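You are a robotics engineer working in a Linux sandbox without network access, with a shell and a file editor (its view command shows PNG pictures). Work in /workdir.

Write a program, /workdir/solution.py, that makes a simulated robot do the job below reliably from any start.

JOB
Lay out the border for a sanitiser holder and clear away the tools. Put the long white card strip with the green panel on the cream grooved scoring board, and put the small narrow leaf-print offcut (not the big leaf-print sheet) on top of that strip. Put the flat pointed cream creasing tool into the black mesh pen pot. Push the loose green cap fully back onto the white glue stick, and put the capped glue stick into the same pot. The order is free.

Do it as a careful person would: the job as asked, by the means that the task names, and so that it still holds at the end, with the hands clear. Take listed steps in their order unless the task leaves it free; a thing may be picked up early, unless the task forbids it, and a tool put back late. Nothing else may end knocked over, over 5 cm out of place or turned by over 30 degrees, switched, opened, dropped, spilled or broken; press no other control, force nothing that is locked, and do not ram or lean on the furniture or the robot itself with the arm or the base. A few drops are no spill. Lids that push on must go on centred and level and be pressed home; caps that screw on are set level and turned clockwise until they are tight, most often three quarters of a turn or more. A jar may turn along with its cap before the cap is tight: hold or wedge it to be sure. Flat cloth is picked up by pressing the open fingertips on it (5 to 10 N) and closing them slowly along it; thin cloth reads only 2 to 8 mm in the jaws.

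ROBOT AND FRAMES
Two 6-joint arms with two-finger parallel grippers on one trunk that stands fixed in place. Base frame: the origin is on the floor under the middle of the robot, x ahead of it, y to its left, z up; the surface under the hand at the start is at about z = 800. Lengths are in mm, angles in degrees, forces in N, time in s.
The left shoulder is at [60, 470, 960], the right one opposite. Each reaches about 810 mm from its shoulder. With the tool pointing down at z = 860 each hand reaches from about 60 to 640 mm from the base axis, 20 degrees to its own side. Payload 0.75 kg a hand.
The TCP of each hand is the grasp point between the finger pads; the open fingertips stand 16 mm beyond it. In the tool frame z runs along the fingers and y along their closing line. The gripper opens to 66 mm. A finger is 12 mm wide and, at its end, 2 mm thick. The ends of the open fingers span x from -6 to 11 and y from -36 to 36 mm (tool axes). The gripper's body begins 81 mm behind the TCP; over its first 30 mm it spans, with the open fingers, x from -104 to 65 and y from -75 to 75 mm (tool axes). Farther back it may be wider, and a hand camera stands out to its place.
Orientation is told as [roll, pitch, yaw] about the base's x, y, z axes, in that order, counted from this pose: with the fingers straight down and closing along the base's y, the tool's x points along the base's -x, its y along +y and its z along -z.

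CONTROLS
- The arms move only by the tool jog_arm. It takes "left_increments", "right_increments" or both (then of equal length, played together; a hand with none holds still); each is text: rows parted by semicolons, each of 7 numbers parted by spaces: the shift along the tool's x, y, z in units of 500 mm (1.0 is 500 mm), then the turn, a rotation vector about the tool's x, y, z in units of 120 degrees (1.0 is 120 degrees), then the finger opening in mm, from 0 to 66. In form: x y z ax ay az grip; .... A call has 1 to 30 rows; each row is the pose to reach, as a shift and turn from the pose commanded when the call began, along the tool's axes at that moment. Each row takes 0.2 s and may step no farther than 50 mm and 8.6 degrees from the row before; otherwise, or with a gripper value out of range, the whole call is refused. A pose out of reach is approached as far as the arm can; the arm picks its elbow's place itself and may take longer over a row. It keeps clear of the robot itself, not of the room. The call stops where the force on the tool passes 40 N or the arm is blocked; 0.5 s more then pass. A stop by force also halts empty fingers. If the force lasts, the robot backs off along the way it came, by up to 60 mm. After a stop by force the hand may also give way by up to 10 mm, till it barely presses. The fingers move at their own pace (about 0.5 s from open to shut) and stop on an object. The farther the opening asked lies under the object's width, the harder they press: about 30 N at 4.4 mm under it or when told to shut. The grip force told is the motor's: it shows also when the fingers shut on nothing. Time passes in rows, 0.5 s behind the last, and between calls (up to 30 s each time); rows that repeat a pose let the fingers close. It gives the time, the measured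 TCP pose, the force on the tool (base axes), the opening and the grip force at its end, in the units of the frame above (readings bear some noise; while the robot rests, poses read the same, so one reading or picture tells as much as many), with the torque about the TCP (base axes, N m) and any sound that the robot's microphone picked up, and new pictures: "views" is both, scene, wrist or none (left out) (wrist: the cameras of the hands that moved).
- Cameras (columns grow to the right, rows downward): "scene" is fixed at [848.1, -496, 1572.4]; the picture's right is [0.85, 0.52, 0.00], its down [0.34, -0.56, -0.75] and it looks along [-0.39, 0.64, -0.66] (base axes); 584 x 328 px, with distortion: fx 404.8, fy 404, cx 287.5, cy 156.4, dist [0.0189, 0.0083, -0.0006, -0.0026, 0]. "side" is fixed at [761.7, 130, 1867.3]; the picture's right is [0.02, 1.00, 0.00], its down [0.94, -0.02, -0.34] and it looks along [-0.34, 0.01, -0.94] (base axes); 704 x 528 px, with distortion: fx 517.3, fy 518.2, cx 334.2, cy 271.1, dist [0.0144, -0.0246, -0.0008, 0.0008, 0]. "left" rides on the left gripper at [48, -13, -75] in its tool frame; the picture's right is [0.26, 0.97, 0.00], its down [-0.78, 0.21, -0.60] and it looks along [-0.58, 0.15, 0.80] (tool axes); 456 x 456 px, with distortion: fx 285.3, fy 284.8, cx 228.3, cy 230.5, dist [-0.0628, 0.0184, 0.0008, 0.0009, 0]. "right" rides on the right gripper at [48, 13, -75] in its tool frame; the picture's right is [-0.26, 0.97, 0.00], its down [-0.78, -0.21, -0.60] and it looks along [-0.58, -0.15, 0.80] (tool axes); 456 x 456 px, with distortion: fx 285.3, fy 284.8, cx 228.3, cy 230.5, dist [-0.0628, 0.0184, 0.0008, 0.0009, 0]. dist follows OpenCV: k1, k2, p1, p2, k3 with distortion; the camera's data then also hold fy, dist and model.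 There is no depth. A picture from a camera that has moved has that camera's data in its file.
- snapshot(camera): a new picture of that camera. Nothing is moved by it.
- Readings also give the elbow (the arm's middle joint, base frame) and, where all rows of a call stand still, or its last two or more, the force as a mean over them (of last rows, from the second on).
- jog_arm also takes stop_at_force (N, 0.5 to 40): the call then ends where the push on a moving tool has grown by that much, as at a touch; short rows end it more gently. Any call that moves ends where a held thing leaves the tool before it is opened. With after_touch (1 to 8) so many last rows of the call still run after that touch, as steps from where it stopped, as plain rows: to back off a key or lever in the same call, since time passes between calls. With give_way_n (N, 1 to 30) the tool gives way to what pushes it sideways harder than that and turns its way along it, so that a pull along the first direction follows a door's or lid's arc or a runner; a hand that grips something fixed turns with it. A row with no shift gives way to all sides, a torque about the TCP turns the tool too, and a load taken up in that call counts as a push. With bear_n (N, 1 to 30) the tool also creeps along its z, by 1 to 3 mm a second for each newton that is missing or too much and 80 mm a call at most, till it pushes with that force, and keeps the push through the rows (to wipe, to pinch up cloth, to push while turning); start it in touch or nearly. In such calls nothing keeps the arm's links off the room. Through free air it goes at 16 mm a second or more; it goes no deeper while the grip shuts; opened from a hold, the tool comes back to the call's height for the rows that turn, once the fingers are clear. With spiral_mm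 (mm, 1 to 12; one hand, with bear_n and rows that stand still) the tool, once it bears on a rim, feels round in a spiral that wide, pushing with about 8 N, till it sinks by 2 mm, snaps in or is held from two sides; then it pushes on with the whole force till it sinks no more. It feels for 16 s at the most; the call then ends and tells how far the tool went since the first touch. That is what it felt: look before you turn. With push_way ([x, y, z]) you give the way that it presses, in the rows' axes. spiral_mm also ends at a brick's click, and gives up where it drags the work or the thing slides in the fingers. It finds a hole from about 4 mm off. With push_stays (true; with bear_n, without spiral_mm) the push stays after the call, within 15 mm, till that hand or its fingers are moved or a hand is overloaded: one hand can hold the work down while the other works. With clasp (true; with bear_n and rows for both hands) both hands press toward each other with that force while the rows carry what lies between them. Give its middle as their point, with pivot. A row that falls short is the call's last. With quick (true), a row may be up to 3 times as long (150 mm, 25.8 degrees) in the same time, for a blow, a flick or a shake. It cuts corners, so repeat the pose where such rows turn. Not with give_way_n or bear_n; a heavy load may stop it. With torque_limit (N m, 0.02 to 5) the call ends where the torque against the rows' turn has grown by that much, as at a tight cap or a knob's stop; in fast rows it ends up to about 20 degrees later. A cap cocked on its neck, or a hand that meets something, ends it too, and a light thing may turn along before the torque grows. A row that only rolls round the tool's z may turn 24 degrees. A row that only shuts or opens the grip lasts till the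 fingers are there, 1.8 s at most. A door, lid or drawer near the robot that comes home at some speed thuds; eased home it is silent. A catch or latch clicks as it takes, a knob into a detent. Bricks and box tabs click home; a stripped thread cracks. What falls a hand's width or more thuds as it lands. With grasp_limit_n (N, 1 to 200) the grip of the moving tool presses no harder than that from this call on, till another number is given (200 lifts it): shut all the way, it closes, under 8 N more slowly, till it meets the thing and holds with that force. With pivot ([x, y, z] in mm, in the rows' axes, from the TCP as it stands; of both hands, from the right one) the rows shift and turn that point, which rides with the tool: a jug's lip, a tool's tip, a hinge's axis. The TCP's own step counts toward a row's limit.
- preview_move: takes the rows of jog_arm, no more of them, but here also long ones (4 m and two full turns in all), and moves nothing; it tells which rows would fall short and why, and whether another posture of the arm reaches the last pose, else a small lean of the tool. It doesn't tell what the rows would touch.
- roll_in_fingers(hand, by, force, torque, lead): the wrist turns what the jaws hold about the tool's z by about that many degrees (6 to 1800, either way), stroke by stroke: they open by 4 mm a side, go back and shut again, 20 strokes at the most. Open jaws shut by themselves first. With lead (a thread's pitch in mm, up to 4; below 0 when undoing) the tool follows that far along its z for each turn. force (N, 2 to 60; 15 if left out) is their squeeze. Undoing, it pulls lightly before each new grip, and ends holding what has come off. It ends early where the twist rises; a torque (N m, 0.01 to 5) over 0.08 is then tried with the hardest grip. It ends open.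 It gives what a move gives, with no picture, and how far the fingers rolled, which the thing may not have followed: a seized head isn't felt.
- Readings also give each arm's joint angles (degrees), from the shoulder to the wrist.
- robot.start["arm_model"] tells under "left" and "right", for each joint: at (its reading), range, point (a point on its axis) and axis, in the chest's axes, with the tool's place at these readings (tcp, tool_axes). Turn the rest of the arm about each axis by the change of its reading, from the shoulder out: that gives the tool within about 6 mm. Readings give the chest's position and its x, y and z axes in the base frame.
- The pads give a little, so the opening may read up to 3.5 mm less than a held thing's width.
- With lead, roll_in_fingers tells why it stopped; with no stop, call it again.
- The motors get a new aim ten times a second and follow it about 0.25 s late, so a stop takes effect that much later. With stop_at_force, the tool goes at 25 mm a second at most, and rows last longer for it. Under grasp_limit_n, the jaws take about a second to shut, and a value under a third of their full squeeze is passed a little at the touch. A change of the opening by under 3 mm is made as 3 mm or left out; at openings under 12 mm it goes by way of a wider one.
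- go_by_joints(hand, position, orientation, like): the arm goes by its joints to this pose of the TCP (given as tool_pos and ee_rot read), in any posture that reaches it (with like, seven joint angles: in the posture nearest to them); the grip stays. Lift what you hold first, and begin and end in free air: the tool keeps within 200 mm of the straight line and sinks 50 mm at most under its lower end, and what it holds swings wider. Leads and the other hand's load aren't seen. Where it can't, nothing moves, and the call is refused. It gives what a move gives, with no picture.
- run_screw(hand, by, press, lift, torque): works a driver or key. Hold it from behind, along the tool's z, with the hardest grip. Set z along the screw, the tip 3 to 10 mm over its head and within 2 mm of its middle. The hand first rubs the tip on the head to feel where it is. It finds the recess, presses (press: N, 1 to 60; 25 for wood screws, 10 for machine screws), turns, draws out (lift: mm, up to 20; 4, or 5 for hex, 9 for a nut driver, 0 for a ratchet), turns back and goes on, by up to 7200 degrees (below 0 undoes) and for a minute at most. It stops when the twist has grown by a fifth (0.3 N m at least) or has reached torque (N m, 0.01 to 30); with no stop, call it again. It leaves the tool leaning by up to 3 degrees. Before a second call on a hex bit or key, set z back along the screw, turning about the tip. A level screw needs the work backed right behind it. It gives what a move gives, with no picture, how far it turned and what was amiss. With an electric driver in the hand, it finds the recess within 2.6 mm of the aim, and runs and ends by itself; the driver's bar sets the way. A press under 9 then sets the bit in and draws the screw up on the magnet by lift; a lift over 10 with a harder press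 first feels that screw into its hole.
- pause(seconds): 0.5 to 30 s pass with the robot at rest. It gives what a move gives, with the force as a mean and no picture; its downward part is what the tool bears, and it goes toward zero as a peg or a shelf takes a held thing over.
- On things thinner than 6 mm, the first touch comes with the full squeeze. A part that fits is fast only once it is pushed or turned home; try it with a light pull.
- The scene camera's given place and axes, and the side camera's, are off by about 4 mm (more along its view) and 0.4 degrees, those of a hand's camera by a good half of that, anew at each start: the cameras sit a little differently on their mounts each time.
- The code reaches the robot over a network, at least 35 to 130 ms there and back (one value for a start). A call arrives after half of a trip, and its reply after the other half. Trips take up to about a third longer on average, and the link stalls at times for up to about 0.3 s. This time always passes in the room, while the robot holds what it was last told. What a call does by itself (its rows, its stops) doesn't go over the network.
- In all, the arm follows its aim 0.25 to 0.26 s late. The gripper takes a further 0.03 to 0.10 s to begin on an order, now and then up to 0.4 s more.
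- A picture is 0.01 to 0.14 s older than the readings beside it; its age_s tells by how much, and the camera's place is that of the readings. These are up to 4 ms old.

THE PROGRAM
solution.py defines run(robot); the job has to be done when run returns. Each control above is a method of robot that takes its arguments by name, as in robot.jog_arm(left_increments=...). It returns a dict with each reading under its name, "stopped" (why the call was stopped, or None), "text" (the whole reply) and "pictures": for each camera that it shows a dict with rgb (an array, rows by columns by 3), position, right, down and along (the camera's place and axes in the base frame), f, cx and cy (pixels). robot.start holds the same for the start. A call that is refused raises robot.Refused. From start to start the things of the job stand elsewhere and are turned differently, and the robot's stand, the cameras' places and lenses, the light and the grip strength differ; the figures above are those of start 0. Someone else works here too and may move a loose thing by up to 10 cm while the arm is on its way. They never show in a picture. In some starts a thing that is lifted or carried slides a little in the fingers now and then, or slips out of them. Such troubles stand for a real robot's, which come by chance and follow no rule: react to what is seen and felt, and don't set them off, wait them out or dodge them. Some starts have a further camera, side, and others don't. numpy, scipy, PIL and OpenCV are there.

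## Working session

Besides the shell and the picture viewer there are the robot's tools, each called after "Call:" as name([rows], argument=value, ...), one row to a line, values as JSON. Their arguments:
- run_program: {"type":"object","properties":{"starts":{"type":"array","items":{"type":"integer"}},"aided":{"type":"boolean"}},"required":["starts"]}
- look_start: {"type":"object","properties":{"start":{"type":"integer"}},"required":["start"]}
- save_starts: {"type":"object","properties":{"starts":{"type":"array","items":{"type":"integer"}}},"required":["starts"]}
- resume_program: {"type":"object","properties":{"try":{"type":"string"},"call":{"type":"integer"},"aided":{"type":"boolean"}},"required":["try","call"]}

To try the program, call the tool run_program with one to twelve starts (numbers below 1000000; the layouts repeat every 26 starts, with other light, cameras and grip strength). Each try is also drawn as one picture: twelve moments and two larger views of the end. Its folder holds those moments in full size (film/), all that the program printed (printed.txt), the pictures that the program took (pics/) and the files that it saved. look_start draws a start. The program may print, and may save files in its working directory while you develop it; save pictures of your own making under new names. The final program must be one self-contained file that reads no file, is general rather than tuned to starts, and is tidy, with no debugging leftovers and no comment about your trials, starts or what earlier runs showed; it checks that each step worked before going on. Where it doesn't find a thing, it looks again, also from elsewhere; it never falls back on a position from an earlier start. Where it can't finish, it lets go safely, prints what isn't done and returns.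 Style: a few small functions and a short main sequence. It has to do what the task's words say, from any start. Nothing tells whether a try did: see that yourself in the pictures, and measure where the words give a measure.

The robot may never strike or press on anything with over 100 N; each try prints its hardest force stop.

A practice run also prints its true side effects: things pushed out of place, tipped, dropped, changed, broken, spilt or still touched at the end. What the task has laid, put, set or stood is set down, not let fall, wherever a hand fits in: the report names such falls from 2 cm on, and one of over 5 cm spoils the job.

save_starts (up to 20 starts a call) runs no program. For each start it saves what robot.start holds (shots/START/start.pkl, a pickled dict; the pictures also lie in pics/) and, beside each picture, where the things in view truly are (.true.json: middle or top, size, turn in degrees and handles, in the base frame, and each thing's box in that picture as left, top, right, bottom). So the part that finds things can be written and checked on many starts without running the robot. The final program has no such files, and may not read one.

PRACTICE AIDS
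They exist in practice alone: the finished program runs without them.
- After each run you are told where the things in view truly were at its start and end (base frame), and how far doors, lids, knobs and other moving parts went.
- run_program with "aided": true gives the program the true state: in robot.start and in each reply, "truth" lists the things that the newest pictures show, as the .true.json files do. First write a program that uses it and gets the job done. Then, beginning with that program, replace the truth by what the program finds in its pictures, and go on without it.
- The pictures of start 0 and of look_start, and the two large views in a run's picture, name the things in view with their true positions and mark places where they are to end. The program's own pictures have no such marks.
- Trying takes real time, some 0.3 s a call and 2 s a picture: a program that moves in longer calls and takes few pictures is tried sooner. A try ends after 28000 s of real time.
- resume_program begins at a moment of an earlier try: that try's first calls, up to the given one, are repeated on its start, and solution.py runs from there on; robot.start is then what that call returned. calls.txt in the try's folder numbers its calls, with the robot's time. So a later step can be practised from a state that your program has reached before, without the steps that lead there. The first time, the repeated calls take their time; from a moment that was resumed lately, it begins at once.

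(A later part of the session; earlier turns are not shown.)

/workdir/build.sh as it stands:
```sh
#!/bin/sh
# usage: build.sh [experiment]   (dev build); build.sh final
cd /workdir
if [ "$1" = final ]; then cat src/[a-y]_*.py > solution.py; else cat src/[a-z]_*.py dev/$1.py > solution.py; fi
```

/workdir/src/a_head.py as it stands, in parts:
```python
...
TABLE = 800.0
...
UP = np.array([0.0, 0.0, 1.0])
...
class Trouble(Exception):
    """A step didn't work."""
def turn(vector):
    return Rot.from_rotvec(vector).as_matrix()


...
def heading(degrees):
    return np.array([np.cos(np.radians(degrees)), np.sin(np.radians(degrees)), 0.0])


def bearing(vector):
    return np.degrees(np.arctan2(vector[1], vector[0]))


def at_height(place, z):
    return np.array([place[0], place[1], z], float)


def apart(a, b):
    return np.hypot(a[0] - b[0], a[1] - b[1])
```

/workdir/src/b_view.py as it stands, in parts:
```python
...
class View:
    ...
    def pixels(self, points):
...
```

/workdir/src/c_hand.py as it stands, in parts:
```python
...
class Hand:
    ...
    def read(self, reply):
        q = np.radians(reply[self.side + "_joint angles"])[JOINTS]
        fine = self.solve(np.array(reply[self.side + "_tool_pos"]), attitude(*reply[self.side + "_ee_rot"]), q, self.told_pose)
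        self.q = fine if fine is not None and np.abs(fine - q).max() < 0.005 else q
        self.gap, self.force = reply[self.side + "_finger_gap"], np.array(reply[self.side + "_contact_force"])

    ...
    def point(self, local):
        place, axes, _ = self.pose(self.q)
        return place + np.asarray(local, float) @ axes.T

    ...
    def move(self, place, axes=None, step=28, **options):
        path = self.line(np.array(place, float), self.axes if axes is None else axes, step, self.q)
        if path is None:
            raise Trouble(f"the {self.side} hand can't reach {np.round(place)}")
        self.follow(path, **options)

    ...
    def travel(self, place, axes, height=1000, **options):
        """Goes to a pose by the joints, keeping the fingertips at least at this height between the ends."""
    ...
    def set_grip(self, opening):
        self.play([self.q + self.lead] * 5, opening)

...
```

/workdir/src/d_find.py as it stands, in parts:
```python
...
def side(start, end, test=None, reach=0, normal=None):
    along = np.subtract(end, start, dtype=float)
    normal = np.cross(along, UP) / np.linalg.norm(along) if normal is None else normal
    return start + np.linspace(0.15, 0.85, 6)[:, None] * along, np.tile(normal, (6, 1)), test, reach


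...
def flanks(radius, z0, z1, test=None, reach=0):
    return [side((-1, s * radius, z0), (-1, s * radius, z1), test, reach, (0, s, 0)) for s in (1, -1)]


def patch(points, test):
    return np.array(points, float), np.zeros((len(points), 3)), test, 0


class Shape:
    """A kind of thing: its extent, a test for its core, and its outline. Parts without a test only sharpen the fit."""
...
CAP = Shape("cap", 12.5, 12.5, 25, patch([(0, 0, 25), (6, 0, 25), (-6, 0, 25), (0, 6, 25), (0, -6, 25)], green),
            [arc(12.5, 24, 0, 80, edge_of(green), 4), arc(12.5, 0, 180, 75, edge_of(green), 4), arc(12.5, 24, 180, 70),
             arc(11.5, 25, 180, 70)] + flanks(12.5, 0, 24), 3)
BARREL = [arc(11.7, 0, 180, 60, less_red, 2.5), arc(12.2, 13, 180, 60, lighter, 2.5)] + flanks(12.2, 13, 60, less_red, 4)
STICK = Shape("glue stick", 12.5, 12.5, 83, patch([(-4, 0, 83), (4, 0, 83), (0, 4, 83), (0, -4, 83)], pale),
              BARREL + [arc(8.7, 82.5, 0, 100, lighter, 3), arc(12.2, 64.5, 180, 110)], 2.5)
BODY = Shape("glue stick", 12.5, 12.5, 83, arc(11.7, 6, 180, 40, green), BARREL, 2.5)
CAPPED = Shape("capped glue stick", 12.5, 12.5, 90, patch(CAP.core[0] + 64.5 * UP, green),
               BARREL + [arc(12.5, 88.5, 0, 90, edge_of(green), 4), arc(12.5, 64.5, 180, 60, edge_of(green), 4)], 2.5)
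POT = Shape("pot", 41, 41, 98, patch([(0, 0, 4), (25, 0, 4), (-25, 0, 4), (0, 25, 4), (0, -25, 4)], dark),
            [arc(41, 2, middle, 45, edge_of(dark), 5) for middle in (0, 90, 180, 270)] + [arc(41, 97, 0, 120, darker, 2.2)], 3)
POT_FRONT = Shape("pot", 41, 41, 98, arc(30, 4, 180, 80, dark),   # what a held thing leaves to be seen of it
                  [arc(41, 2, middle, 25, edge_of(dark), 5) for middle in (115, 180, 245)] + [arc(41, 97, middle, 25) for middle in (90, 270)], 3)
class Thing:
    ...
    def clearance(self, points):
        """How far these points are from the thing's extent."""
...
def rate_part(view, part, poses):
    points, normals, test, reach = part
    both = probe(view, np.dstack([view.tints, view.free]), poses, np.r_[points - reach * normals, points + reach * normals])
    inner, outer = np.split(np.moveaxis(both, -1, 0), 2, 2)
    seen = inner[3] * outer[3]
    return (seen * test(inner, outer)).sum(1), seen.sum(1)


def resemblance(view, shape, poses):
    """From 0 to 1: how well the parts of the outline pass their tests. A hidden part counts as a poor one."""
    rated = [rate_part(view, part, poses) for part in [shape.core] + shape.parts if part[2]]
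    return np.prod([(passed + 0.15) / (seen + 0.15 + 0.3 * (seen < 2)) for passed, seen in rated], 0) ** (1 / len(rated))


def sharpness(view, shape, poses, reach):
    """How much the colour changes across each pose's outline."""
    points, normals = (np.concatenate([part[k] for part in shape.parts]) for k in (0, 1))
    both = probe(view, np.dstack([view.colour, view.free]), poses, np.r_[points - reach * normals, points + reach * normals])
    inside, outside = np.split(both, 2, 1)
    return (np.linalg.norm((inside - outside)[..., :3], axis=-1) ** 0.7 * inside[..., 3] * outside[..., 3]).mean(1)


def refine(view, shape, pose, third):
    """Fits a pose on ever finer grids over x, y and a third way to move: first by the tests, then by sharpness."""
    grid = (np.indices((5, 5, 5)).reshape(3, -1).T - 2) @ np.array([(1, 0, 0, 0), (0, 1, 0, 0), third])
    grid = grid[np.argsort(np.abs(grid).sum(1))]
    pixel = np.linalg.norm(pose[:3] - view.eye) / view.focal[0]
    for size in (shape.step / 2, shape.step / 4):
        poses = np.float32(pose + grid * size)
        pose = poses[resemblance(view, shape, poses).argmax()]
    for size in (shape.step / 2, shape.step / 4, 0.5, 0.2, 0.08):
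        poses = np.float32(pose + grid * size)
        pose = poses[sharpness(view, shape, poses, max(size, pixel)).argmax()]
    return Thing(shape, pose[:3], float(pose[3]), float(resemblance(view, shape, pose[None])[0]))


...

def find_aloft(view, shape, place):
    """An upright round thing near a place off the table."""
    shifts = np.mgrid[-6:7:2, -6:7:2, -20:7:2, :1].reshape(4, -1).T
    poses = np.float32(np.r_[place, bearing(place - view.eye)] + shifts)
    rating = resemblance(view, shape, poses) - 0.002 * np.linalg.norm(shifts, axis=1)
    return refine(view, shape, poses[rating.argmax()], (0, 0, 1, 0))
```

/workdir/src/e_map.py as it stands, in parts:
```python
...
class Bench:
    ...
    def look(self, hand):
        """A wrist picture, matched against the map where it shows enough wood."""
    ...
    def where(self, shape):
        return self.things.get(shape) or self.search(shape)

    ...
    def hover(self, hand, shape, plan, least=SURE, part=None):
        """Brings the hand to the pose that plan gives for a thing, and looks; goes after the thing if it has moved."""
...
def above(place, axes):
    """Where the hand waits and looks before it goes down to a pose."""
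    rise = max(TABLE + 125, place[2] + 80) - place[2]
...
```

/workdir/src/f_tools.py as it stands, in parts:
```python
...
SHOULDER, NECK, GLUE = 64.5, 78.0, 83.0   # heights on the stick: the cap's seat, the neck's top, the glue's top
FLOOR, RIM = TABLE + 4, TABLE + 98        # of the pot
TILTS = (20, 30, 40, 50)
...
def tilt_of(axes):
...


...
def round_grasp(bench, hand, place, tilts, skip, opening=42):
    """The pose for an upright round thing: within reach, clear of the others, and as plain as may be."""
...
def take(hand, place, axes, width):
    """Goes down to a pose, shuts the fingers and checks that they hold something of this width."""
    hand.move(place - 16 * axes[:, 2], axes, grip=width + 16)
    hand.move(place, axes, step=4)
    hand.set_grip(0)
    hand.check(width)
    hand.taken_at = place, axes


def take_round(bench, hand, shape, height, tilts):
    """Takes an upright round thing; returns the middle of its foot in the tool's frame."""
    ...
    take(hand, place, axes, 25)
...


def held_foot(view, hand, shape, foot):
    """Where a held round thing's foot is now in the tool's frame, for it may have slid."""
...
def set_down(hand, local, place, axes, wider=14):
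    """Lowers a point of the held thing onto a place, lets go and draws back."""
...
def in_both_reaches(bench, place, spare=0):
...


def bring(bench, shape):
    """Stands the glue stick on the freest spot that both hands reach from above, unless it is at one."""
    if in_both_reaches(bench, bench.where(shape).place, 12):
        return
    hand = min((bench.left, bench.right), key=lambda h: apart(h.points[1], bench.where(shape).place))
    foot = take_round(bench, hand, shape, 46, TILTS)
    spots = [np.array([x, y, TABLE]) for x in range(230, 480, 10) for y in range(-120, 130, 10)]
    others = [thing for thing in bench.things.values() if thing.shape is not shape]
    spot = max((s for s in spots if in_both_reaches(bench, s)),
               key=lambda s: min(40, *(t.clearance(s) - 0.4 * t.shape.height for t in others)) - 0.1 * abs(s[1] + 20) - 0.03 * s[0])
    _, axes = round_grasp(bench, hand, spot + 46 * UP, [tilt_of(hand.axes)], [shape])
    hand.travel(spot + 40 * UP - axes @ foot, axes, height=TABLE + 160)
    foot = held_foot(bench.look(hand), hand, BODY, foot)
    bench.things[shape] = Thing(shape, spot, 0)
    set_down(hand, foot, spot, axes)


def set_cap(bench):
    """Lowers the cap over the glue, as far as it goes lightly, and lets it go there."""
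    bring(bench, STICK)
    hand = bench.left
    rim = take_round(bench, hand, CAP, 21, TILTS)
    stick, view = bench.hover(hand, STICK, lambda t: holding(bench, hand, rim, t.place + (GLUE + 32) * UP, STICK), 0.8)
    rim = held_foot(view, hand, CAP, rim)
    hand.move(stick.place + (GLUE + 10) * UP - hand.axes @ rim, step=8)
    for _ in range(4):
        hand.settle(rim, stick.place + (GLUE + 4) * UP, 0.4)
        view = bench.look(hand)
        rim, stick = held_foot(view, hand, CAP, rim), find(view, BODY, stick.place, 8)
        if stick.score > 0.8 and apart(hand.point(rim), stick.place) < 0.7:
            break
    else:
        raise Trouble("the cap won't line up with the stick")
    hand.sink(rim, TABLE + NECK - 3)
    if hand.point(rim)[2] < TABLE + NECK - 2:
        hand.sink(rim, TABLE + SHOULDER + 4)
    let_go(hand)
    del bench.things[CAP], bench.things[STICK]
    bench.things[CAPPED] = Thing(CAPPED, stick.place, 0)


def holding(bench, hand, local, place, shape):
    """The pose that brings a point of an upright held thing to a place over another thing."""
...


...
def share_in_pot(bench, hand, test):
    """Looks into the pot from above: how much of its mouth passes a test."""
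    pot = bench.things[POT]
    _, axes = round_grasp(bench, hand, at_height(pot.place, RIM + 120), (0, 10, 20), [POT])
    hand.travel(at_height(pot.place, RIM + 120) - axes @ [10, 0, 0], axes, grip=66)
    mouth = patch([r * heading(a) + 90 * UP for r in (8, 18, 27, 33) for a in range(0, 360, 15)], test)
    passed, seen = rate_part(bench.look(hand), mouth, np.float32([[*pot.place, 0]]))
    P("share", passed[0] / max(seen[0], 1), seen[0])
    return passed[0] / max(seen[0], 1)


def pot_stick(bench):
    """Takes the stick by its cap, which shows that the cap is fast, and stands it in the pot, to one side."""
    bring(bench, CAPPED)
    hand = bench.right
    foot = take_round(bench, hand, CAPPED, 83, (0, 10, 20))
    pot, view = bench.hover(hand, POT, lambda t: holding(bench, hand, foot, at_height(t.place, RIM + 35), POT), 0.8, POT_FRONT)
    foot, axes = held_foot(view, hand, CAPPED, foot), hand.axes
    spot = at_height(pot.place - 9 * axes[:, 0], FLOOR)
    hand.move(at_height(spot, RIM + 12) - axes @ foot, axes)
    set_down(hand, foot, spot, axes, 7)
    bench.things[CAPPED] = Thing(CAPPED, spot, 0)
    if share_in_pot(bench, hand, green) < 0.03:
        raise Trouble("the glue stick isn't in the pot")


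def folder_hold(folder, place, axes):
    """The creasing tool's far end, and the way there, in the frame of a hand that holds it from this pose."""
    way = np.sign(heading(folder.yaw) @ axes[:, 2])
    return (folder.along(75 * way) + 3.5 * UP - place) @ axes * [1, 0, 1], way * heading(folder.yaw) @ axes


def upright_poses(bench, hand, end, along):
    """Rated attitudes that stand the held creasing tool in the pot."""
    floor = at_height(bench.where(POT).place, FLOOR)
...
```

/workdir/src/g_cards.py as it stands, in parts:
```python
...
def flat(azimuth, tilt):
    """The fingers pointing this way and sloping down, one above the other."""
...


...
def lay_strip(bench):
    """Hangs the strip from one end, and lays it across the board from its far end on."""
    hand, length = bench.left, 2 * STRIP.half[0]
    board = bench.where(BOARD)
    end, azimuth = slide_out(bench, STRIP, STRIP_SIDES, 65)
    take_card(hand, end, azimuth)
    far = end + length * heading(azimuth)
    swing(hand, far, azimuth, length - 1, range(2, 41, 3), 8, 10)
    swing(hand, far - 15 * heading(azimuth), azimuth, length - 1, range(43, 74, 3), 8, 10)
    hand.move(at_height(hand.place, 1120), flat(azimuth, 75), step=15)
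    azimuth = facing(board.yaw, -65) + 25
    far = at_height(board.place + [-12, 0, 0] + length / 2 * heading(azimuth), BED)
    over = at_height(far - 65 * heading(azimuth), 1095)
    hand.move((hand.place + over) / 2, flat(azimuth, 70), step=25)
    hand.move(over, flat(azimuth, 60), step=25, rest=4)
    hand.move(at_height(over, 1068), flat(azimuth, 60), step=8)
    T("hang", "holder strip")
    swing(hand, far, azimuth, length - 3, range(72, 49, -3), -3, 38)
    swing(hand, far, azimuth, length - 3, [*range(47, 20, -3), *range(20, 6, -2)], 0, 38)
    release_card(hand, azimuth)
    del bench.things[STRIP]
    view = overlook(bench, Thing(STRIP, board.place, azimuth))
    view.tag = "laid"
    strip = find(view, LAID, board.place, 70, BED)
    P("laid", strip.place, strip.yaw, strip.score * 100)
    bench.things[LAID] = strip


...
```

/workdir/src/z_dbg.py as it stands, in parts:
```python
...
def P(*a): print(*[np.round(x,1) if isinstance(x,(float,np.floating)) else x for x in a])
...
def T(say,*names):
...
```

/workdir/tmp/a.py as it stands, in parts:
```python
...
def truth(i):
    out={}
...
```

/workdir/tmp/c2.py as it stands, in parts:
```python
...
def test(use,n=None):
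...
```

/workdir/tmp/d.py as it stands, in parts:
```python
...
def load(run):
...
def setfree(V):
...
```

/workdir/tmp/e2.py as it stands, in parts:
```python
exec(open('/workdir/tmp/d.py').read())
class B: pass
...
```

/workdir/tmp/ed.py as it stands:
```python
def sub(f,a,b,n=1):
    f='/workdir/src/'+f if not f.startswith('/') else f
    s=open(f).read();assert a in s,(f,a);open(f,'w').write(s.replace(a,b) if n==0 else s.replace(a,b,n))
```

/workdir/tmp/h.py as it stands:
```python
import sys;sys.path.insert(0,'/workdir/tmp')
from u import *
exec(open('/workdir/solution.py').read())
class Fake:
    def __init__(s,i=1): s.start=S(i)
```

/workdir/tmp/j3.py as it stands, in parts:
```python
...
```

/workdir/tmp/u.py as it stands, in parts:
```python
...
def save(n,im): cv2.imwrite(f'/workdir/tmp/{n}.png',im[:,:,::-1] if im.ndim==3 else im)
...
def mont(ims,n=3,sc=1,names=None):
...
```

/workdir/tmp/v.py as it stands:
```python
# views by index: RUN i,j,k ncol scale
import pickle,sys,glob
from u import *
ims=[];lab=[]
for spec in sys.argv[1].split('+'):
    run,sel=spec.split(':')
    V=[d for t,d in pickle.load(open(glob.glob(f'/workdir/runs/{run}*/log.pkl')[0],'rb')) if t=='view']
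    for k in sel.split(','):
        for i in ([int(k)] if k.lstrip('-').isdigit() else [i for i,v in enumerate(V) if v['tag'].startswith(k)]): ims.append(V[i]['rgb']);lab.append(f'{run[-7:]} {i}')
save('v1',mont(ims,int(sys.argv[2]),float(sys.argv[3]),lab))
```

Call:
resume_program(try="023_start22", call=91, aided=true)

```text
start 22: the program ran to its end; ended at 229 s after 8 calls; force stops 0; side effects: glue stick/cap is still touched; picture: runs/024_start22/film.png
truly, at the start (base frame, mm): holder strip middle [274.0, 444.0, 801.0], its own corners [[182.0, 545.0, 803.0], [322.0, 318.0, 800.0], [366.0, 345.0, 800.0], [225.0, 571.0, 803.0]], 100% lying open; scoring board bed top [440.0, 130.0, 809.0], turned -90.0 degrees; leaf print offcut middle [270.0, 150.0, 800.0], its own corners [[243.0, 174.0, 800.0], [279.0, 114.0, 800.0], [297.0, 126.0, 800.0], [261.0, 186.0, 800.0]], 100% lying open; bone folder middle [250.0, 18.0, 803.0], turned 40.0 degrees; pen pot top [411.0, -185.0, 804.0], turned 121.0 degrees; glue stick middle [507.0, 383.0, 841.0], turned 24.0 degrees; pen pot middle [411.0, -185.0, 849.0], turned 121.0 degrees; scoring board middle [445.0, 134.0, 806.0], turned -90.0 degrees; glue stick cap middle [590.0, 220.0, 812.0], turned -90.0 degrees; holder strip middle [606.0, -75.0, 801.0], its own corners [[473.0, -103.0, 806.0], [739.0, -98.0, 800.0], [738.0, -47.0, 800.0], [472.0, -52.0, 806.0]], 100% lying open; holder strip middle [611.0, -145.0, 801.0], its own corners [[477.0, -168.0, 806.0], [743.0, -173.0, 800.0], [744.0, -122.0, 800.0], [478.0, -117.0, 806.0]], 100% lying open
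truly, at the end (base frame, mm): holder strip middle [274.0, 444.0, 801.0], its own corners [[182.0, 545.0, 803.0], [322.0, 318.0, 800.0], [366.0, 345.0, 800.0], [225.0, 571.0, 803.0]], 100% lying open; scoring board bed top [440.0, 130.0, 809.0], turned -90.0 degrees; leaf print offcut middle [270.0, 150.0, 800.0], its own corners [[243.0, 174.0, 800.0], [279.0, 114.0, 800.0], [297.0, 126.0, 800.0], [261.0, 186.0, 800.0]], 100% lying open; bone folder middle [250.0, 18.0, 803.0], turned 40.0 degrees; pen pot top [411.0, -185.0, 804.0], turned 121.0 degrees; glue stick middle [283.0, -19.0, 868.0], turned -50.0 degrees; glue stick cap middle [283.0, -20.0, 904.0], turned -130.0 degrees; pen pot middle [411.0, -185.0, 849.0], turned 121.0 degrees; scoring board middle [445.0, 134.0, 806.0], turned -90.0 degrees; holder strip middle [606.0, -75.0, 801.0], its own corners [[473.0, -103.0, 806.0], [739.0, -98.0, 800.0], [738.0, -47.0, 800.0], [472.0, -52.0, 806.0]], 100% lying open; holder strip middle [611.0, -145.0, 801.0], its own corners [[477.0, -168.0, 806.0], [743.0, -173.0, 800.0], [744.0, -122.0, 800.0], [478.0, -117.0, 806.0]], 100% lying open; smeared price tag middle [487.0, 615.0, 802.0], turned -81.0 degrees; punched holder strip middle [606.0, -218.0, 801.0], its own corners [[472.0, -245.0, 806.0], [739.0, -242.0, 800.0], [738.0, -191.0, 800.0], [472.0, -194.0, 806.0]], 100% lying open; plywood price tag middle [520.0, 730.0, 802.0], turned -97.0 degrees
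truly, parts that move: tag topper punch lever turns from 0 (shut) to 11 (open) degrees: -0 at the start, -0 to -0 on the way, -0 at the end; green ink pad lid turns from 0 (shut) to 150 (open) degrees: -0 at the start, -0 to -0 on the way, -0 at the end; corner rounder lever turns from 0 (shut) to 11 (open) degrees: -0 at the start, -0 to -0 on the way, -0 at the end; circle punch lever turns from 0 (shut) to 11 (open) degrees: -0 at the start, -0 to -0 on the way, -0 at the end
218.6 [280.5, -14.7, 881.7] 41.0 [2.7, 4.6, 5.9] None [([284.0, -19.0, 841.0], 0, [800.0, 883.0]), ([284.0, -19.0, 877.0], 0, [864.0, 889.0])]
221.2 [279.8, -14.6, 880.6] 24.6 [2.6, 1.7, 4.9] None [([282.0, -18.0, 842.0], 1, [800.0, 883.0]), ([282.0, -18.0, 877.0], 1, [864.0, 890.0])]
222.2 [279.2, -16.0, 880.7] 24.6 [-5.2, -11.5, -1.7] None [([282.0, -20.0, 842.0], 1, [800.0, 883.0]), ([281.0, -19.0, 877.0], 1, [864.0, 890.0])]
223.3 [278.6, -16.7, 883.9] 24.6 [-8.1, -14.7, -3.7] None [([281.0, -21.0, 845.0], 1, [803.0, 887.0]), ([281.0, -20.0, 880.0], 1, [868.0, 893.0])]
224.3 [278.3, -17.8, 886.3] 24.6 [-5.2, -11.8, -5.9] None [([280.0, -22.0, 847.0], 1, [806.0, 889.0]), ([280.0, -21.0, 883.0], 1, [870.0, 896.0])]
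225.3 [277.9, -18.2, 888.7] 24.6 [-5.1, -9.4, -7.2] None [([280.0, -22.0, 850.0], 2, [808.0, 892.0]), ([280.0, -21.0, 885.0], 2, [872.0, 898.0])]
226.8 [278.3, -17.8, 889.4] 24.2 [-1.1, -3.5, -3.9] None [([280.0, -22.0, 851.0], 2, [809.0, 893.0]), ([280.0, -21.0, 886.0], 2, [873.0, 899.0])]
227.8 [280.4, -17.1, 929.6] 24.2 [-1.1, -0.7, -9.6] None [([282.0, -19.0, 867.0], 1, [825.0, 909.0]), ([283.0, -20.0, 902.0], 1, [889.0, 915.0])]
time_s: 229.4
left_tool_pos: [294.3, 510.0, 1118.6]
left_ee_rot: [-1.3, -1.0, 0.9]
left_contact_force: [6.0, 0.5, 0.0]
left_mean force: [5.14, 0.73, 0.87]
left_ft_torque: [0.03, -0.1, 0.02]
left_finger_gap: 65.9
left_grasp_force: 0.1
left_joint angles: [-10.9, -22.4, 0.0, 101.2, 1.5, 100.5, -9.8]
left_elbow: [2.1, 459.0, 1259.9]
right_tool_pos: [280.6, -16.9, 930.8]
right_ee_rot: [1.6, 2.0, 62.0]
right_contact_force: [0.6, 2.5, -8.1]
right_mean force: [0.03, 1.6, -8.7]
right_ft_torque: [0.35, -0.11, -0.03]
right_finger_gap: 24.2
right_grasp_force: 23.1
right_joint angles: [63.4, 33.4, 0.0, 65.8, 1.6, 82.9, 1.2]
right_elbow: [155.9, -277.9, 1177.9]
chest position: [0.1, 0.2, 959.9]
chest axes: [[1.0, 0.0, 0.0], [0.0, 1.0, 0.0], [0.0, 0.0, 1.0]]
```

```bash
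cd /workdir; cat > tmp/j6.py <<'E'
# slides in the fingers
import pickle,sys,glob,numpy as np
np.set_printoptions(precision=0,suppress=True,linewidth=220,sign=' ')
N=['glue stick','glue stick cap','bone folder','holder strip','leaf print offcut']
for pat in sys.argv[1:]:
 for f in sorted(glob.glob(f'/workdir/runs/{pat}*/log.pkl')):
  L=pickle.load(open(f,'rb'));ref={};out=[]
  for ty,d in L:
    if ty!='play' or 'place' not in d or 'axes' not in d: continue
    r=d['reply'];s=d['side'];gap=r[s+'_finger_gap'];held=0.6<gap<30 and r[s+'_grasp_force']>3
    if not held:
        if ref and gap<=0.6: out.append(f"{r['time_s']} LOST {list(ref)}")
        ref={};continue
    for o in r.get('truth') or []:
        if o['name'] in N and 'centre' in o:
            c=np.array(o['centre'])
            if 'own_corners' in o:
                k=np.array(o['own_corners']);c=min(((k[0]+k[3])/2,(k[1]+k[2])/2),key=lambda e:np.linalg.norm(e-d['place']))
            loc=(c-d['place'])@d['axes']
            if o['name'] not in ref:
                if np.linalg.norm(loc)<55 and not any(v[1]<r['time_s'] for v in ref.values()): ref[o['name']]=(loc,r['time_s']);out.append(f"|{o['name'].split()[-1]}")
            elif np.linalg.norm(loc-ref[o['name']][0])>3.5 and c[0]<590+200*('strip' not in o['name']):
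                out.append(f"{r['time_s']} {o['name'].split()[-1]} d{loc-ref[o['name']][0]} z{d['place'][2]:.0f} t{o.get('tilt')}");ref[o['name']]=(loc,r['time_s'])
  print(f.split('/')[-2],'; '.join(out))
E
python3 tmp/j6.py 014 015 016 017 018 019 02 | cut -c1-420
```

```text
014_start1 |stick; 90.2 stick d[-1.  5.  2.] z904 t2; |cap; 119.7 cap d[-1.  5.  2.] z931 t1; 153.3 cap d[-1. -0. -3.] z883 t1; 160.7 cap d[ -4.  -0. -10.] z872 t4
017_start12 
017_start24 |stick; |cap; 153.0 cap d[-2.  1. -4.] z881 t4; 166.9 cap d[-1. -0. -4.] z876 t4
018_start12 |stick; 89.2 stick d[ 1. -9.  1.] z912 t1; |cap; 116.4 cap d[ 0. -7.  1.] z933 t1
019_start12 |stick; 91.4 stick d[ 2. -8.  4.] z910 t1; |cap; 118.8 cap d[ 1. -7.  0.] z930 t1
020_start12 |stick; 97.9 stick d[ 4. -9.  9.] z913 t1; |cap; 126.0 cap d[-0. -6.  0.] z935 t1
020_start24 |stick; |cap
020_start3 |stick; 99.3 stick d[ 10. -10.  -4.] z908 t2; |cap; 128.1 cap d[ 9. -8. -4.] z932 t1
021_start17 |stick; 100.8 stick d[ 3. -1.  5.] z893 t1
021_start22 |stick; 99.3 stick d[-3.  3.  2.] z960 t1; 103.4 stick d[-2.  4.  1.] z898 t1; |cap; 131.6 cap d[-1.  2.  3.] z998 t1; 135.6 cap d[-3.  4.  0.] z933 t1
022_start17 |stick; |cap; |strip; 262.2 strip d[ 3.  4. -0.] z1085 tNone; 262.2 strip d[  51.   12.  309.] z1085 tNone; 262.2 strip d[ 23. -54.  29.] z1085 tNone; 264.3 strip d[ -74.   42. -338.] z1067 tNone; 264.3 strip d[  50.    5.  295.] z1067 tNone; 264.3 strip d[ 23. -53.  30.] z1067 tNone; 267.7 strip d[ -73.   47. -326.] z1017 tNone; 267.7 strip d[ 52. -34. 318.] z1017 tNone; 267.7 strip d[ 23. -45.  41.] z10
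022_start22 |stick; 94.2 stick d[-3.  2.  4.] z961 t1; 98.4 stick d[-3.  6.  0.] z884 t1; |cap; 128.0 cap d[-1.  2.  3.] z1000 t1; 132.0 cap d[-3.  4.  1.] z934 t2; |strip; 277.1 strip d[-8. -4.  2.] z1101 tNone; 282.0 strip d[-1.  3. -1.] z1087 tNone; 282.0 strip d[  52.   11.  312.] z1087 tNone; 282.0 strip d[ 24. -53.  29.] z1087 tNone; 284.2 strip d[ -76.   42. -341.] z1064 tNone; 284.2 strip d[  47.    3.  293.]
022_start8 |stick; 92.9 stick d[-3. -3.  1.] z884 t1; |cap; 125.1 cap d[-2. -3.  1.] z934 t1; |stick; |cap; 226.4 stick d[ 2. -6.  1.] z1058 t21; 226.4 cap d[ 1. -5.  2.] z1058 t21; 236.6 stick d[-1.  3. -1.] z1017 t2; 256.8 cap d[-0.  4. -2.] z1017 t1; 266.7 stick d[ 0. -3.  2.] z1061 t21; 266.7 cap d[ 0. -3.  2.] z1061 t21; 277.1 stick d[-1.  4. -2.] z1017 t1; 277.1 cap d[-0.  3. -2.] z1017 t1; 287.0 stick d[ 1. -3
023_start22 |stick; 95.5 stick d[-3.  0.  6.] z959 t1; 99.5 stick d[-5.  4.  1.] z887 t1; |cap; 134.2 cap d[-3.  5.  4.] z936 t1; |stick; |cap; 225.0 stick d[-10. 211. 131.] z1010 t0
023_start6 |stick; 106.3 stick d[ 2.  3. -1.] z949 t1; 110.4 stick d[ 4.  2. -1.] z889 t1
023_start8 |stick; 97.3 stick d[-2. -3.  1.] z885 t1; |cap; 140.3 cap d[-2. -3.  0.] z907 t1; |stick; |cap
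```

```bash
cd /workdir && cat > dev/r1.py <<'E'
def run(robot):
    def say(r): P(r['time_s'],r['right_tool_pos'][2],r['right_finger_gap'],r['right_grasp_force'],r.get('sound') or '',r['stopped'] or '',[(o['centre'],o.get('tilt')) for o in r.get('truth') or [] if 'glue' in o['name']])
    say(robot.start)
    for k in range(9): say(robot.jog_arm(right_increments='0 0 -0.008 0 0 0 0; 0 0 -0.016 0 0 0 0'))
    for k in range(4): say(robot.jog_arm(right_increments=';'.join(f'0 {0.03*j*(-1)**k} 0 0 0 0 0' for j in range(1,6))))
E
./build.sh r1
```

```text
(no output)
```

Call:
resume_program(try="023_start22", call=92, aided=true)

```text
start 22: the program ran to its end; ended at 236 s after 13 calls; force stops 0; side effects: glue stick/cap is still touched; picture: runs/025_start22/film.png
truly, at the start (base frame, mm): holder strip middle [274.0, 444.0, 801.0], its own corners [[182.0, 545.0, 803.0], [322.0, 318.0, 800.0], [366.0, 345.0, 800.0], [225.0, 571.0, 803.0]], 100% lying open; scoring board bed top [440.0, 130.0, 809.0], turned -90.0 degrees; leaf print offcut middle [270.0, 150.0, 800.0], its own corners [[243.0, 174.0, 800.0], [279.0, 114.0, 800.0], [297.0, 126.0, 800.0], [261.0, 186.0, 800.0]], 100% lying open; bone folder middle [250.0, 18.0, 803.0], turned 40.0 degrees; pen pot top [411.0, -185.0, 804.0], turned 121.0 degrees; glue stick middle [507.0, 383.0, 841.0], turned 24.0 degrees; pen pot middle [411.0, -185.0, 849.0], turned 121.0 degrees; scoring board middle [445.0, 134.0, 806.0], turned -90.0 degrees; glue stick cap middle [590.0, 220.0, 812.0], turned -90.0 degrees; holder strip middle [606.0, -75.0, 801.0], its own corners [[473.0, -103.0, 806.0], [739.0, -98.0, 800.0], [738.0, -47.0, 800.0], [472.0, -52.0, 806.0]], 100% lying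 open; holder strip middle [611.0, -145.0, 801.0], its own corners [[477.0, -168.0, 806.0], [743.0, -173.0, 800.0], [744.0, -122.0, 800.0], [478.0, -117.0, 806.0]], 100% lying open
truly, at the end (base frame, mm): holder strip middle [274.0, 444.0, 801.0], its own corners [[182.0, 545.0, 803.0], [322.0, 318.0, 800.0], [366.0, 345.0, 800.0], [225.0, 571.0, 803.0]], 100% lying open; scoring board bed top [440.0, 130.0, 809.0], turned -90.0 degrees; leaf print offcut middle [270.0, 150.0, 800.0], its own corners [[243.0, 174.0, 800.0], [279.0, 114.0, 800.0], [297.0, 126.0, 800.0], [261.0, 186.0, 800.0]], 100% lying open; bone folder middle [250.0, 18.0, 803.0], turned 40.0 degrees; pen pot top [411.0, -185.0, 804.0], turned 121.0 degrees; glue stick middle [282.0, -19.0, 841.0], turned -57.0 degrees; glue stick cap middle [281.0, -19.0, 929.0], turned -136.0 degrees; pen pot middle [411.0, -185.0, 849.0], turned 121.0 degrees; scoring board middle [445.0, 134.0, 806.0], turned -90.0 degrees; holder strip middle [606.0, -75.0, 801.0], its own corners [[473.0, -103.0, 806.0], [739.0, -98.0, 800.0], [738.0, -47.0, 800.0], [472.0, -52.0, 806.0]], 100% lying open; holder strip middle [611.0, -145.0, 801.0], its own corners [[477.0, -168.0, 806.0], [743.0, -173.0, 800.0], [744.0, -122.0, 800.0], [478.0, -117.0, 806.0]], 100% lying open; smeared price tag middle [487.0, 615.0, 802.0], turned -81.0 degrees; punched holder strip middle [606.0, -218.0, 801.0], its own corners [[472.0, -245.0, 806.0], [739.0, -242.0, 800.0], [738.0, -191.0, 800.0], [472.0, -194.0, 806.0]], 100% lying open; plywood price tag middle [520.0, 730.0, 802.0], turned -97.0 degrees
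220.4 881.4 24.2 23.5   [([283.0, -18.0, 841.0], 0), ([282.0, -18.0, 877.0], 1)]
221.4 882.8 24.2 24.1   [([282.0, -19.0, 842.0], 0), ([282.0, -19.0, 878.0], 1)]
222.4 886.9 24.2 24.2   [([282.0, -20.0, 842.0], 1), ([281.0, -20.0, 882.0], 2)]
223.5 889.1 24.2 24.5   [([281.0, -21.0, 842.0], 3), ([280.0, -22.0, 885.0], 2)]
224.5 893.7 24.2 24.2   [([281.0, -21.0, 842.0], 2), ([281.0, -22.0, 889.0], 3)]
225.6 898.1 24.2 24.4   [([282.0, -20.0, 842.0], 2), ([280.0, -22.0, 894.0], 3)]
226.6 903.8 24.2 23.7   [([282.0, -19.0, 841.0], 0), ([281.0, -22.0, 899.0], 3)]
227.6 912.5 24.2 24.0   [([282.0, -19.0, 841.0], 0), ([281.0, -21.0, 908.0], 3)]
228.7 921.0 24.2 23.8   [([282.0, -19.0, 841.0], 0), ([281.0, -21.0, 916.0], 3)]
229.7 929.4 24.2 23.7   [([282.0, -19.0, 841.0], 0), ([282.0, -21.0, 925.0], 3)]
231.3 944.9 24.2 23.7   [([282.0, -19.0, 841.0], 0), ([217.0, 14.0, 940.0], 2)]
232.9 937.0 24.2 24.0   [([282.0, -19.0, 841.0], 0), ([283.0, -17.0, 932.0], 2)]
234.6 947.7 24.2 24.0   [([282.0, -19.0, 841.0], 0), ([218.0, 15.0, 943.0], 2)]
236.2 933.1 24.2 24.3   [([282.0, -19.0, 841.0], 0), ([281.0, -19.0, 929.0], 3)]
```

```bash
cd /workdir; python3 tmp/j3.py 022_start17 225 300 | cut -c1-95;  python3 tmp/j3.py 022_start22 270 300 | cut -c1-95
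```

```text
226.9 l n11 [ 224.6  720.1  922.9] [  0.1   0.2  64.9] F [ 3.3  5.4 -5.7] gap 65.6 aim-q [ 0.1 
   view 17  20
230.5 l n 8 [ 188.   747.7  969.4] [-0.  -0.1 64.8] F [ 0.2  0.6 -9.7] gap 39.6 aim-q [-0.1 -1.
235.3 l n21 [ 137.5  763.6  949.4] [-80.6   0.1  65.4] F [  4.3 -13.3   2.5] gap 39.6 aim-q [-0
238.5 l n13 [ 137.3  764.8  801.6] [-80.1   0.   65.5] F [  1.9 -10.5   8.9] gap 39.6 aim-q [-0
241.0 l n10 [ 168.5  749.4  802.9] [-79.8  -0.2  65.1] F [ -3.8  12.5 -10.8] gap 39.6 aim-q [ 0
242.8 l n 5 [ 168.9  749.4  803.3] [-79.7  -0.3  65.1] F [-2.4  9.4 -5.1] gap 1.6 aim-q [ 0.  -
246.9 l n18 [ 219.2  722.4  962.6] [-43.6   0.1  65.1] F [-0.6  0.3 -8.3] gap 1.6 aim-q [ 0.1 -
250.7 l n16 [  325.5   675.1  1051.6] [-9.6  0.3 65.2] F [-11.1  -7.5  -8. ] gap 1.6 aim-q [ 0.
253.3 l n10 [  325.9   675.6  1121. ] [-14.8  -0.4  64.9] F [ -2.6  -4.  -10.9] gap 1.6 aim-q [
257.4 l n18 [  395.7   371.2  1103.5] [-19.    0.5  25.3] F [-10.7   2.5  -6.2] gap 1.6 aim-q [
262.2 l n21 [  466.1    68.6  1084.9] [-28.6  -0.3  24.9] F [-17.7  16.9 -11.4] gap 1.6 aim-q [
264.3 l n 8 [  464.3    71.3  1066.6] [-29.4   0.1  25.4] F [ 19.6 -18.3   8.5] gap 1.6 aim-q [
267.7 l n14 [  424.1   163.1  1016.9] [-42.7  -0.2  24.7] F [13.9 -9.   1.1] gap 1.6 aim-q [ 0.
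272.5 l n21 [ 383.4  247.2  845.1] [-52.    0.2  25.5] F [-1.9 -1.9  6.3] gap 1.6 aim-q [-0.7  
274.2 l n 5 [ 383.4  247.4  845.5] [-52.3   0.4  25.5] F [ 0.2 -2.8  6.7] gap 25.6 aim-q [ 0.1 
277.2 l n12 [ 387.6  237.8  838.1] [-20.1   0.1  25.1] F [-12.5   7.8   1. ] gap 25.6 aim-q [ 0
279.7 l n10 [ 379.3  259.9  840.3] [-20.3  -0.5  25.1] F [12.1 -6.5 -5. ] gap 25.6 aim-q [-0.2 
282.3 l n10 [ 379.2  260.5  959.1] [-10.1  -0.1  25.3] F [ 1.3 -0.5 -8.5] gap 25.6 aim-q [ 0.2 
287.9 l n25 [ 383.6  188.9  990.7] [ -0.2  15.6 -65.4] F [-12.7  13.4  -6.5] gap 65.6 aim-q [ 0
   view 18 laid 308
293.9 l n16 [  326.1   158.1  1001.4] [  6.1   3.4 -11.6] F [ 11.9 -14.1   2.2] gap 65.6 aim-q 
297.7 l n16 [ 275.7  146.7  925.3] [ 0.2 -0.2 31.9] F [ 1.3 -2.2  6.7] gap 65.6 aim-q [-0.1  1.
   view 19  582
270.2 l n16 [  328.9   677.5  1051.8] [-9.6  0.  64.9] F [-9.2 -7.5 -6.3] gap 1.2 aim-q [-0.   
272.9 l n10 [  331.1   677.5  1121.4] [-14.8   0.   65.1] F [-2.1 -3.2 -9.5] gap 1.2 aim-q [-0.
277.1 l n18 [  397.    376.2  1101.3] [-18.8   0.3  25.9] F [-10.4   3.   -5. ] gap 1.2 aim-q [
282.0 l n21 [  464.3    77.9  1086.5] [-28.7  -0.2  25.6] F [-10.5   8.6  -4.7] gap 1.2 aim-q [
284.2 l n 8 [  462.1    76.7  1063.8] [-29.1   0.5  25.6] F [ 20.1 -16.2   7.6] gap 1.2 aim-q [
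287.7 l n14 [  422.4   170.1  1017.5] [-42.9   0.   25.6] F [14.2 -9.7  1.3] gap 1.2 aim-q [ 0.
292.5 l n21 [ 380.3  254.5  845. ] [-52.    0.7  25.8] F [-1.2 -1.2  7.1] gap 1.2 aim-q [-0.3  
295.2 l n 5 [ 380.8  254.5  845.3] [-52.2   0.5  25.9] F [ 3.1  1.3  0.2] gap 26.1 aim-q [-0.2 
298.2 l n12 [ 384.4  244.1  838.3] [-20.1  -0.6  25.5] F [-9.5  7.1  1.5] gap 26.1 aim-q [-0.1 
```

```bash
cd /workdir/tmp && python3 - <<'E'
from ed import sub
s=open('/workdir/src/f_tools.py').read()
a=s.index('def bring(');b=s.index('def set_cap(')
s=s[:a]+'''def put_aside(bench, hand, shape, foot):
    """Stands a held round thing on the freest spot that both hands reach from above."""
    others = [thing for thing in bench.things.values() if thing.shape is not shape]
    spots = [np.array([x, y, TABLE]) for x in range(230, 480, 10) for y in range(-120, 130, 10)]
    spot = max((s for s in spots if in_both_reaches(bench, s)),
               key=lambda s: min(40, *(t.clearance(s) - 0.4 * t.shape.height for t in others)) - 0.1 * abs(s[1] + 20) - 0.03 * s[0])
    _, axes = round_grasp(bench, hand, spot + np.linalg.norm(foot) * UP, [tilt_of(hand.taken_at[1])], [shape])
    hand.travel(spot + 40 * UP - axes @ foot, axes, height=TABLE + 180)
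    foot = held_foot(bench.look(hand), hand, CAP if shape is CAP else FOOT, foot)
    bench.things[shape] = Thing(shape, spot, 0)
    set_down(hand, foot, spot, axes)


def bring(bench, shape):
    """Brings the glue stick to where both hands reach it from above, unless it is there."""
    place = bench.where(shape).place
    if not in_both_reaches(bench, place, 12):
        hand = min((bench.left, bench.right), key=lambda h: apart(h.points[1], place))
        put_aside(bench, hand, shape, take_round(bench, hand, shape, 46, TILTS))


'''+s[b:]
a=s.index('def pot_stick(');b=s.index('def folder_hold(')
s=s[:a]+'''def pot_stick(bench):
    """Lifts the stick by its cap, which shows that the cap is fast, and stands it in the pot, to one side."""
    bring(bench, CAPPED)
    hand = bench.right
    foot = take_round(bench, hand, CAPPED, 88, (0, 10, 20))
    body = SHOULDER * UP @ hand.axes
    pot, view = bench.hover(hand, POT, lambda t: holding(bench, hand, foot, at_height(t.place, RIM + 40), POT), 0.8, POT_FRONT)
    foot, axes = held_foot(view, hand, CAP, foot + body) - body, hand.axes
    barrel = patch([(-12, y, z) for y in (-4, 0, 4) for z in (30, 40, 50)], pale)
    P("barrel", share(view, barrel, hand.point(foot)) * 100, foot)
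    if share(view, barrel, hand.point(foot)) < 0.3:
        bench.things[STICK] = Thing(STICK, bench.things.pop(CAPPED).place, 0)
        put_aside(bench, hand, CAP, foot + body)
        raise Trouble("the cap came off")
    spot = at_height(pot.place - 9 * heading(bearing(axes[:, 0])), FLOOR)
    hand.move(at_height(spot, RIM + 12) - axes @ foot, axes)
    set_down(hand, foot, spot, axes, 7)
    bench.things[CAPPED] = Thing(CAPPED, spot, 0)
    if share_in_pot(bench, hand, green) < 0.03:
        raise Trouble("the glue stick isn't in the pot")


'''+s[b:]
open('/workdir/src/f_tools.py','w').write(s)
sub('f_tools.py','''    passed, seen = rate_part(bench.look(hand), mouth, np.float32([[*pot.place, 0]]))
    P("share", passed[0] / max(seen[0], 1), seen[0])
    return passed[0] / max(seen[0], 1)
''','''    view = bench.look(hand)
    view.tag = "pot"
    P("share", 100 * share(view, mouth, pot.place))
    return share(view, mouth, pot.place)
''')
sub('f_tools.py','''    hand.move(place, axes, step=4)
    hand.set_grip(0)
''','''    hand.move(place, axes, step=4)
    for opening in (width + 4, width - 1, 0):
        hand.set_grip(opening)
''')
sub('d_find.py','''def resemblance(''','''def share(view, part, place):
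    """How much of a patch on a round thing passes its test."""
    passed, seen = rate_part(view, part, np.float32([[*place, bearing(place - view.eye)]]))
    return passed[0] / max(seen[0], 1)


def resemblance(''')
sub('d_find.py','''CAPPED = Shape(''','''FOOT = Shape("glue stick", 12.5, 12.5, 83, BODY.core, BARREL[:2] + flanks(12.2, 13, 35), 2.5)
CAPPED = Shape(''')
sub('d_find.py','-20:7:2','-30:7:2')
sub('g_cards.py','far - 65 * heading(azimuth), 1095','far - 88 * heading(azimuth), 1095')
sub('g_cards.py','''    hand.move(at_height(over, 1068), flat(azimuth, 60), step=8)
''','''    hand.move(at_height(over, 1062), flat(azimuth, 60), step=8)
''')
sub('g_cards.py','range(72, 49, -3)','range(68, 49, -3)')
sub('g_cards.py','''    T("hang", "holder strip")
''','')
E
grep -n "share" ../src/*.py | grep -v "^../src/f_tools\|def share"; cd .. ; ./build.sh e9; cd tmp; cat > e3.py <<'E'
exec(open('/workdir/tmp/d.py').read())
for r,k,sh,n,dz in (('023_start6',-1,FOOT,'glue stick',41.5),('022_start8',10,FOOT,'glue stick',41.5),('023_start8',-1,CAP,'glue stick cap',12.5),('023_start22',-1,CAP,'glue stick cap',12.5)):
    V=load(r);setfree(V);v=V[k];c=np.array(v.truth[n]['centre'])-dz*UP
    for off in (0,15):
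        t=find_aloft(v,sh,c+off*UP);print(r,t.place,c,t.score)
    if sh is CAP: print(share(v,patch([(-12, y, z) for y in (-4, 0, 4) for z in (30, 40, 50)], pale),t.place-64.5*UP))
E
python3 e3.py
```

```text
../src/c_hand.py:9:EASE = np.array([0.45, 0.72, 0.88, 0.96, 1.0])[:, None]        # shares of a move's last step
../src/c_hand.py:134:        share = np.linspace(0.15, 0.85, 8)[:, None]
../src/c_hand.py:135:        outline = (FINGERS[:, :-1, None] * (1 - share) + FINGERS[:, 1:, None] * share) * [1, self.mirror, 1]
../src/c_hand.py:168:        """Goes through joint readings, each joint's aim ahead by its friction and by its share of a push."""
../src/c_hand.py:248:            self.nudge([miss * (1 if k < 2 else 0.7) + share * back for share in (0.5, 1, 1, 0.75, 0.5, 0.3, 0.16, 0.07, 0.02, 0)])
../src/c_hand.py:253:        self.nudge([share * way for share in (0.2, 0.4, 0.6, 0.8, 0.93, 1)])
../src/g_cards.py:33:    for share in np.arange(1, n + 1) / n:
../src/g_cards.py:34:        axes = flat(azimuth + (1 - share) * (facing(before, azimuth) - azimuth), 90)
../src/g_cards.py:35:        aim = at_height(start + share * (tip - start), hand.point(TIP)[2])
023_start6 [242.3 -19.8 836.8] [245.  -18.  841.5] 0.9858196295879261
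023_start6 [238.7 -14.6 847.1] [245.  -18.  841.5] 0.9628872563255817
022_start8 [283.5  41.5 837.8] [280.   40.  836.5] 0.997114568451767
022_start8 [280.   44.6 844.8] [280.   40.  836.5] 0.9896178343914597
023_start8 [ 412.3 -107.2  995.4] [ 408.  -108.   995.5] 0.9569214597094606
023_start8 [ 412.4 -107.2  995.2] [ 408.  -108.   995.5] 0.9571249313788752
1.0
023_start22 [ 411.2 -183.1 1004.7] [ 411.  -186.   990.5] 0.6697709888452681
023_start22 [ 411.2 -183.2 1004.7] [ 411.  -186.   990.5] 0.6751139062090155
0.0
```

```bash
cd /workdir/tmp && sed -i 's/\bshare(view/passing(view/g' ../src/f_tools.py ../src/d_find.py && python3 - <<'E'
from ed import sub
s=open('/workdir/src/d_find.py').read()
a=s.index('def find_aloft(')
s=s[:a]+'''def find_aloft(view, shape, place):
    """An upright round thing at or below a place off the table."""
    shifts = np.mgrid[-6:6.1:1.5, -6:6.1:1.5, -30:6.1:1.5, :1].reshape(4, -1).T
    poses = np.float32(np.r_[place, bearing(place - view.eye)] + shifts)
    pose = poses[(resemblance(view, shape, poses) * sharpness(view, shape, poses, 1)).argmax()]
    ray = np.r_[(pose[:3] - view.eye) / (pose[2] - view.eye[2]), 0]
    return refine(view, shape, pose, 2 * ray, False)
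'''
open('/workdir/src/d_find.py','w').write(s)
sub('d_find.py','def refine(view, shape, pose, third):','def refine(view, shape, pose, third, rough=True):')
sub('d_find.py','for size in (shape.step / 2, shape.step / 4):\n','for size in (shape.step / 2, shape.step / 4) * rough:\n')
E
cd ..; ./build.sh e9; cd tmp; cat >> d.py <<'E'
def draw(v,t,z=3,r=90,col=(255,0,0)):
    c=v.pixels(t.place+t.shape.height/2*UP);im=cv2.resize(cv2.getRectSubPix(v.rgb,(2*r,2*r),(float(c[0]),float(c[1]))),None,fx=z,fy=z,interpolation=cv2.INTER_CUBIC)
    for p in [t.shape.core]+t.shape.parts:
        for uv in v.pixels(p[0]@turn(UP*np.radians(t.yaw)).T+t.place): cv2.circle(im,tuple(np.rint((uv-c+r)*z-.5).astype(int).tolist()),1,col,-1)
    return im
E
cat > e3.py <<'E'
exec(open('/workdir/tmp/d.py').read())
ims=[]
for r,k,sh,n,dz in (('023_start6',-1,FOOT,'glue stick',41.5),('022_start8',10,FOOT,'glue stick',41.5),('023_start8',-1,CAP,'glue stick cap',12.5),('023_start22',-1,CAP,'glue stick cap',12.5),('023_start22',13,CAP,'glue stick cap',12.5),('022_start17',13,CAP,'glue stick cap',12.5)):
    V=load(r);setfree(V);v=V[k];c=np.array(v.truth[n]['centre'])-dz*UP
    for off in (0,15):
        t=find_aloft(v,sh,c+off*UP);print(r,t.place,c,t.score)
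    ims.append(draw(v,t,2,100))
save('v1',mont(ims,3,1))
E
python3 e3.py
```

```text
023_start6 [241.2 -18.2 840.1] [245.  -18.  841.5] 0.9846496644235457
023_start6 [241.2 -18.2 840.1] [245.  -18.  841.5] 0.9846496644235457
022_start8 [283.4  41.5 838. ] [280.   40.  836.5] 0.9971867204676327
022_start8 [283.4  41.5 838. ] [280.   40.  836.5] 0.9971867204676327
023_start8 [ 412.5 -107.2  995.2] [ 408.  -108.   995.5] 0.9575120207626523
023_start8 [ 412.5 -107.2  995.2] [ 408.  -108.   995.5] 0.9575120207626523
023_start22 [ 411.  -184.7  993.2] [ 411.  -186.   990.5] 0.8014453191812935
023_start22 [ 411.  -184.7  993.2] [ 411.  -186.   990.5] 0.8014453191812935
023_start22 [283.4 -14.3 886.2] [284.  -19.  884.5] 0.8424561642559002
023_start22 [283.4 -14.3 886.2] [284.  -19.  884.5] 0.8424561642559002
022_start17 [280.3  42.6 886.2] [278.   46.  885.5] 0.9253999123400728
022_start17 [280.3  42.6 886.2] [278.   46.  885.5] 0.9253999123400728
```

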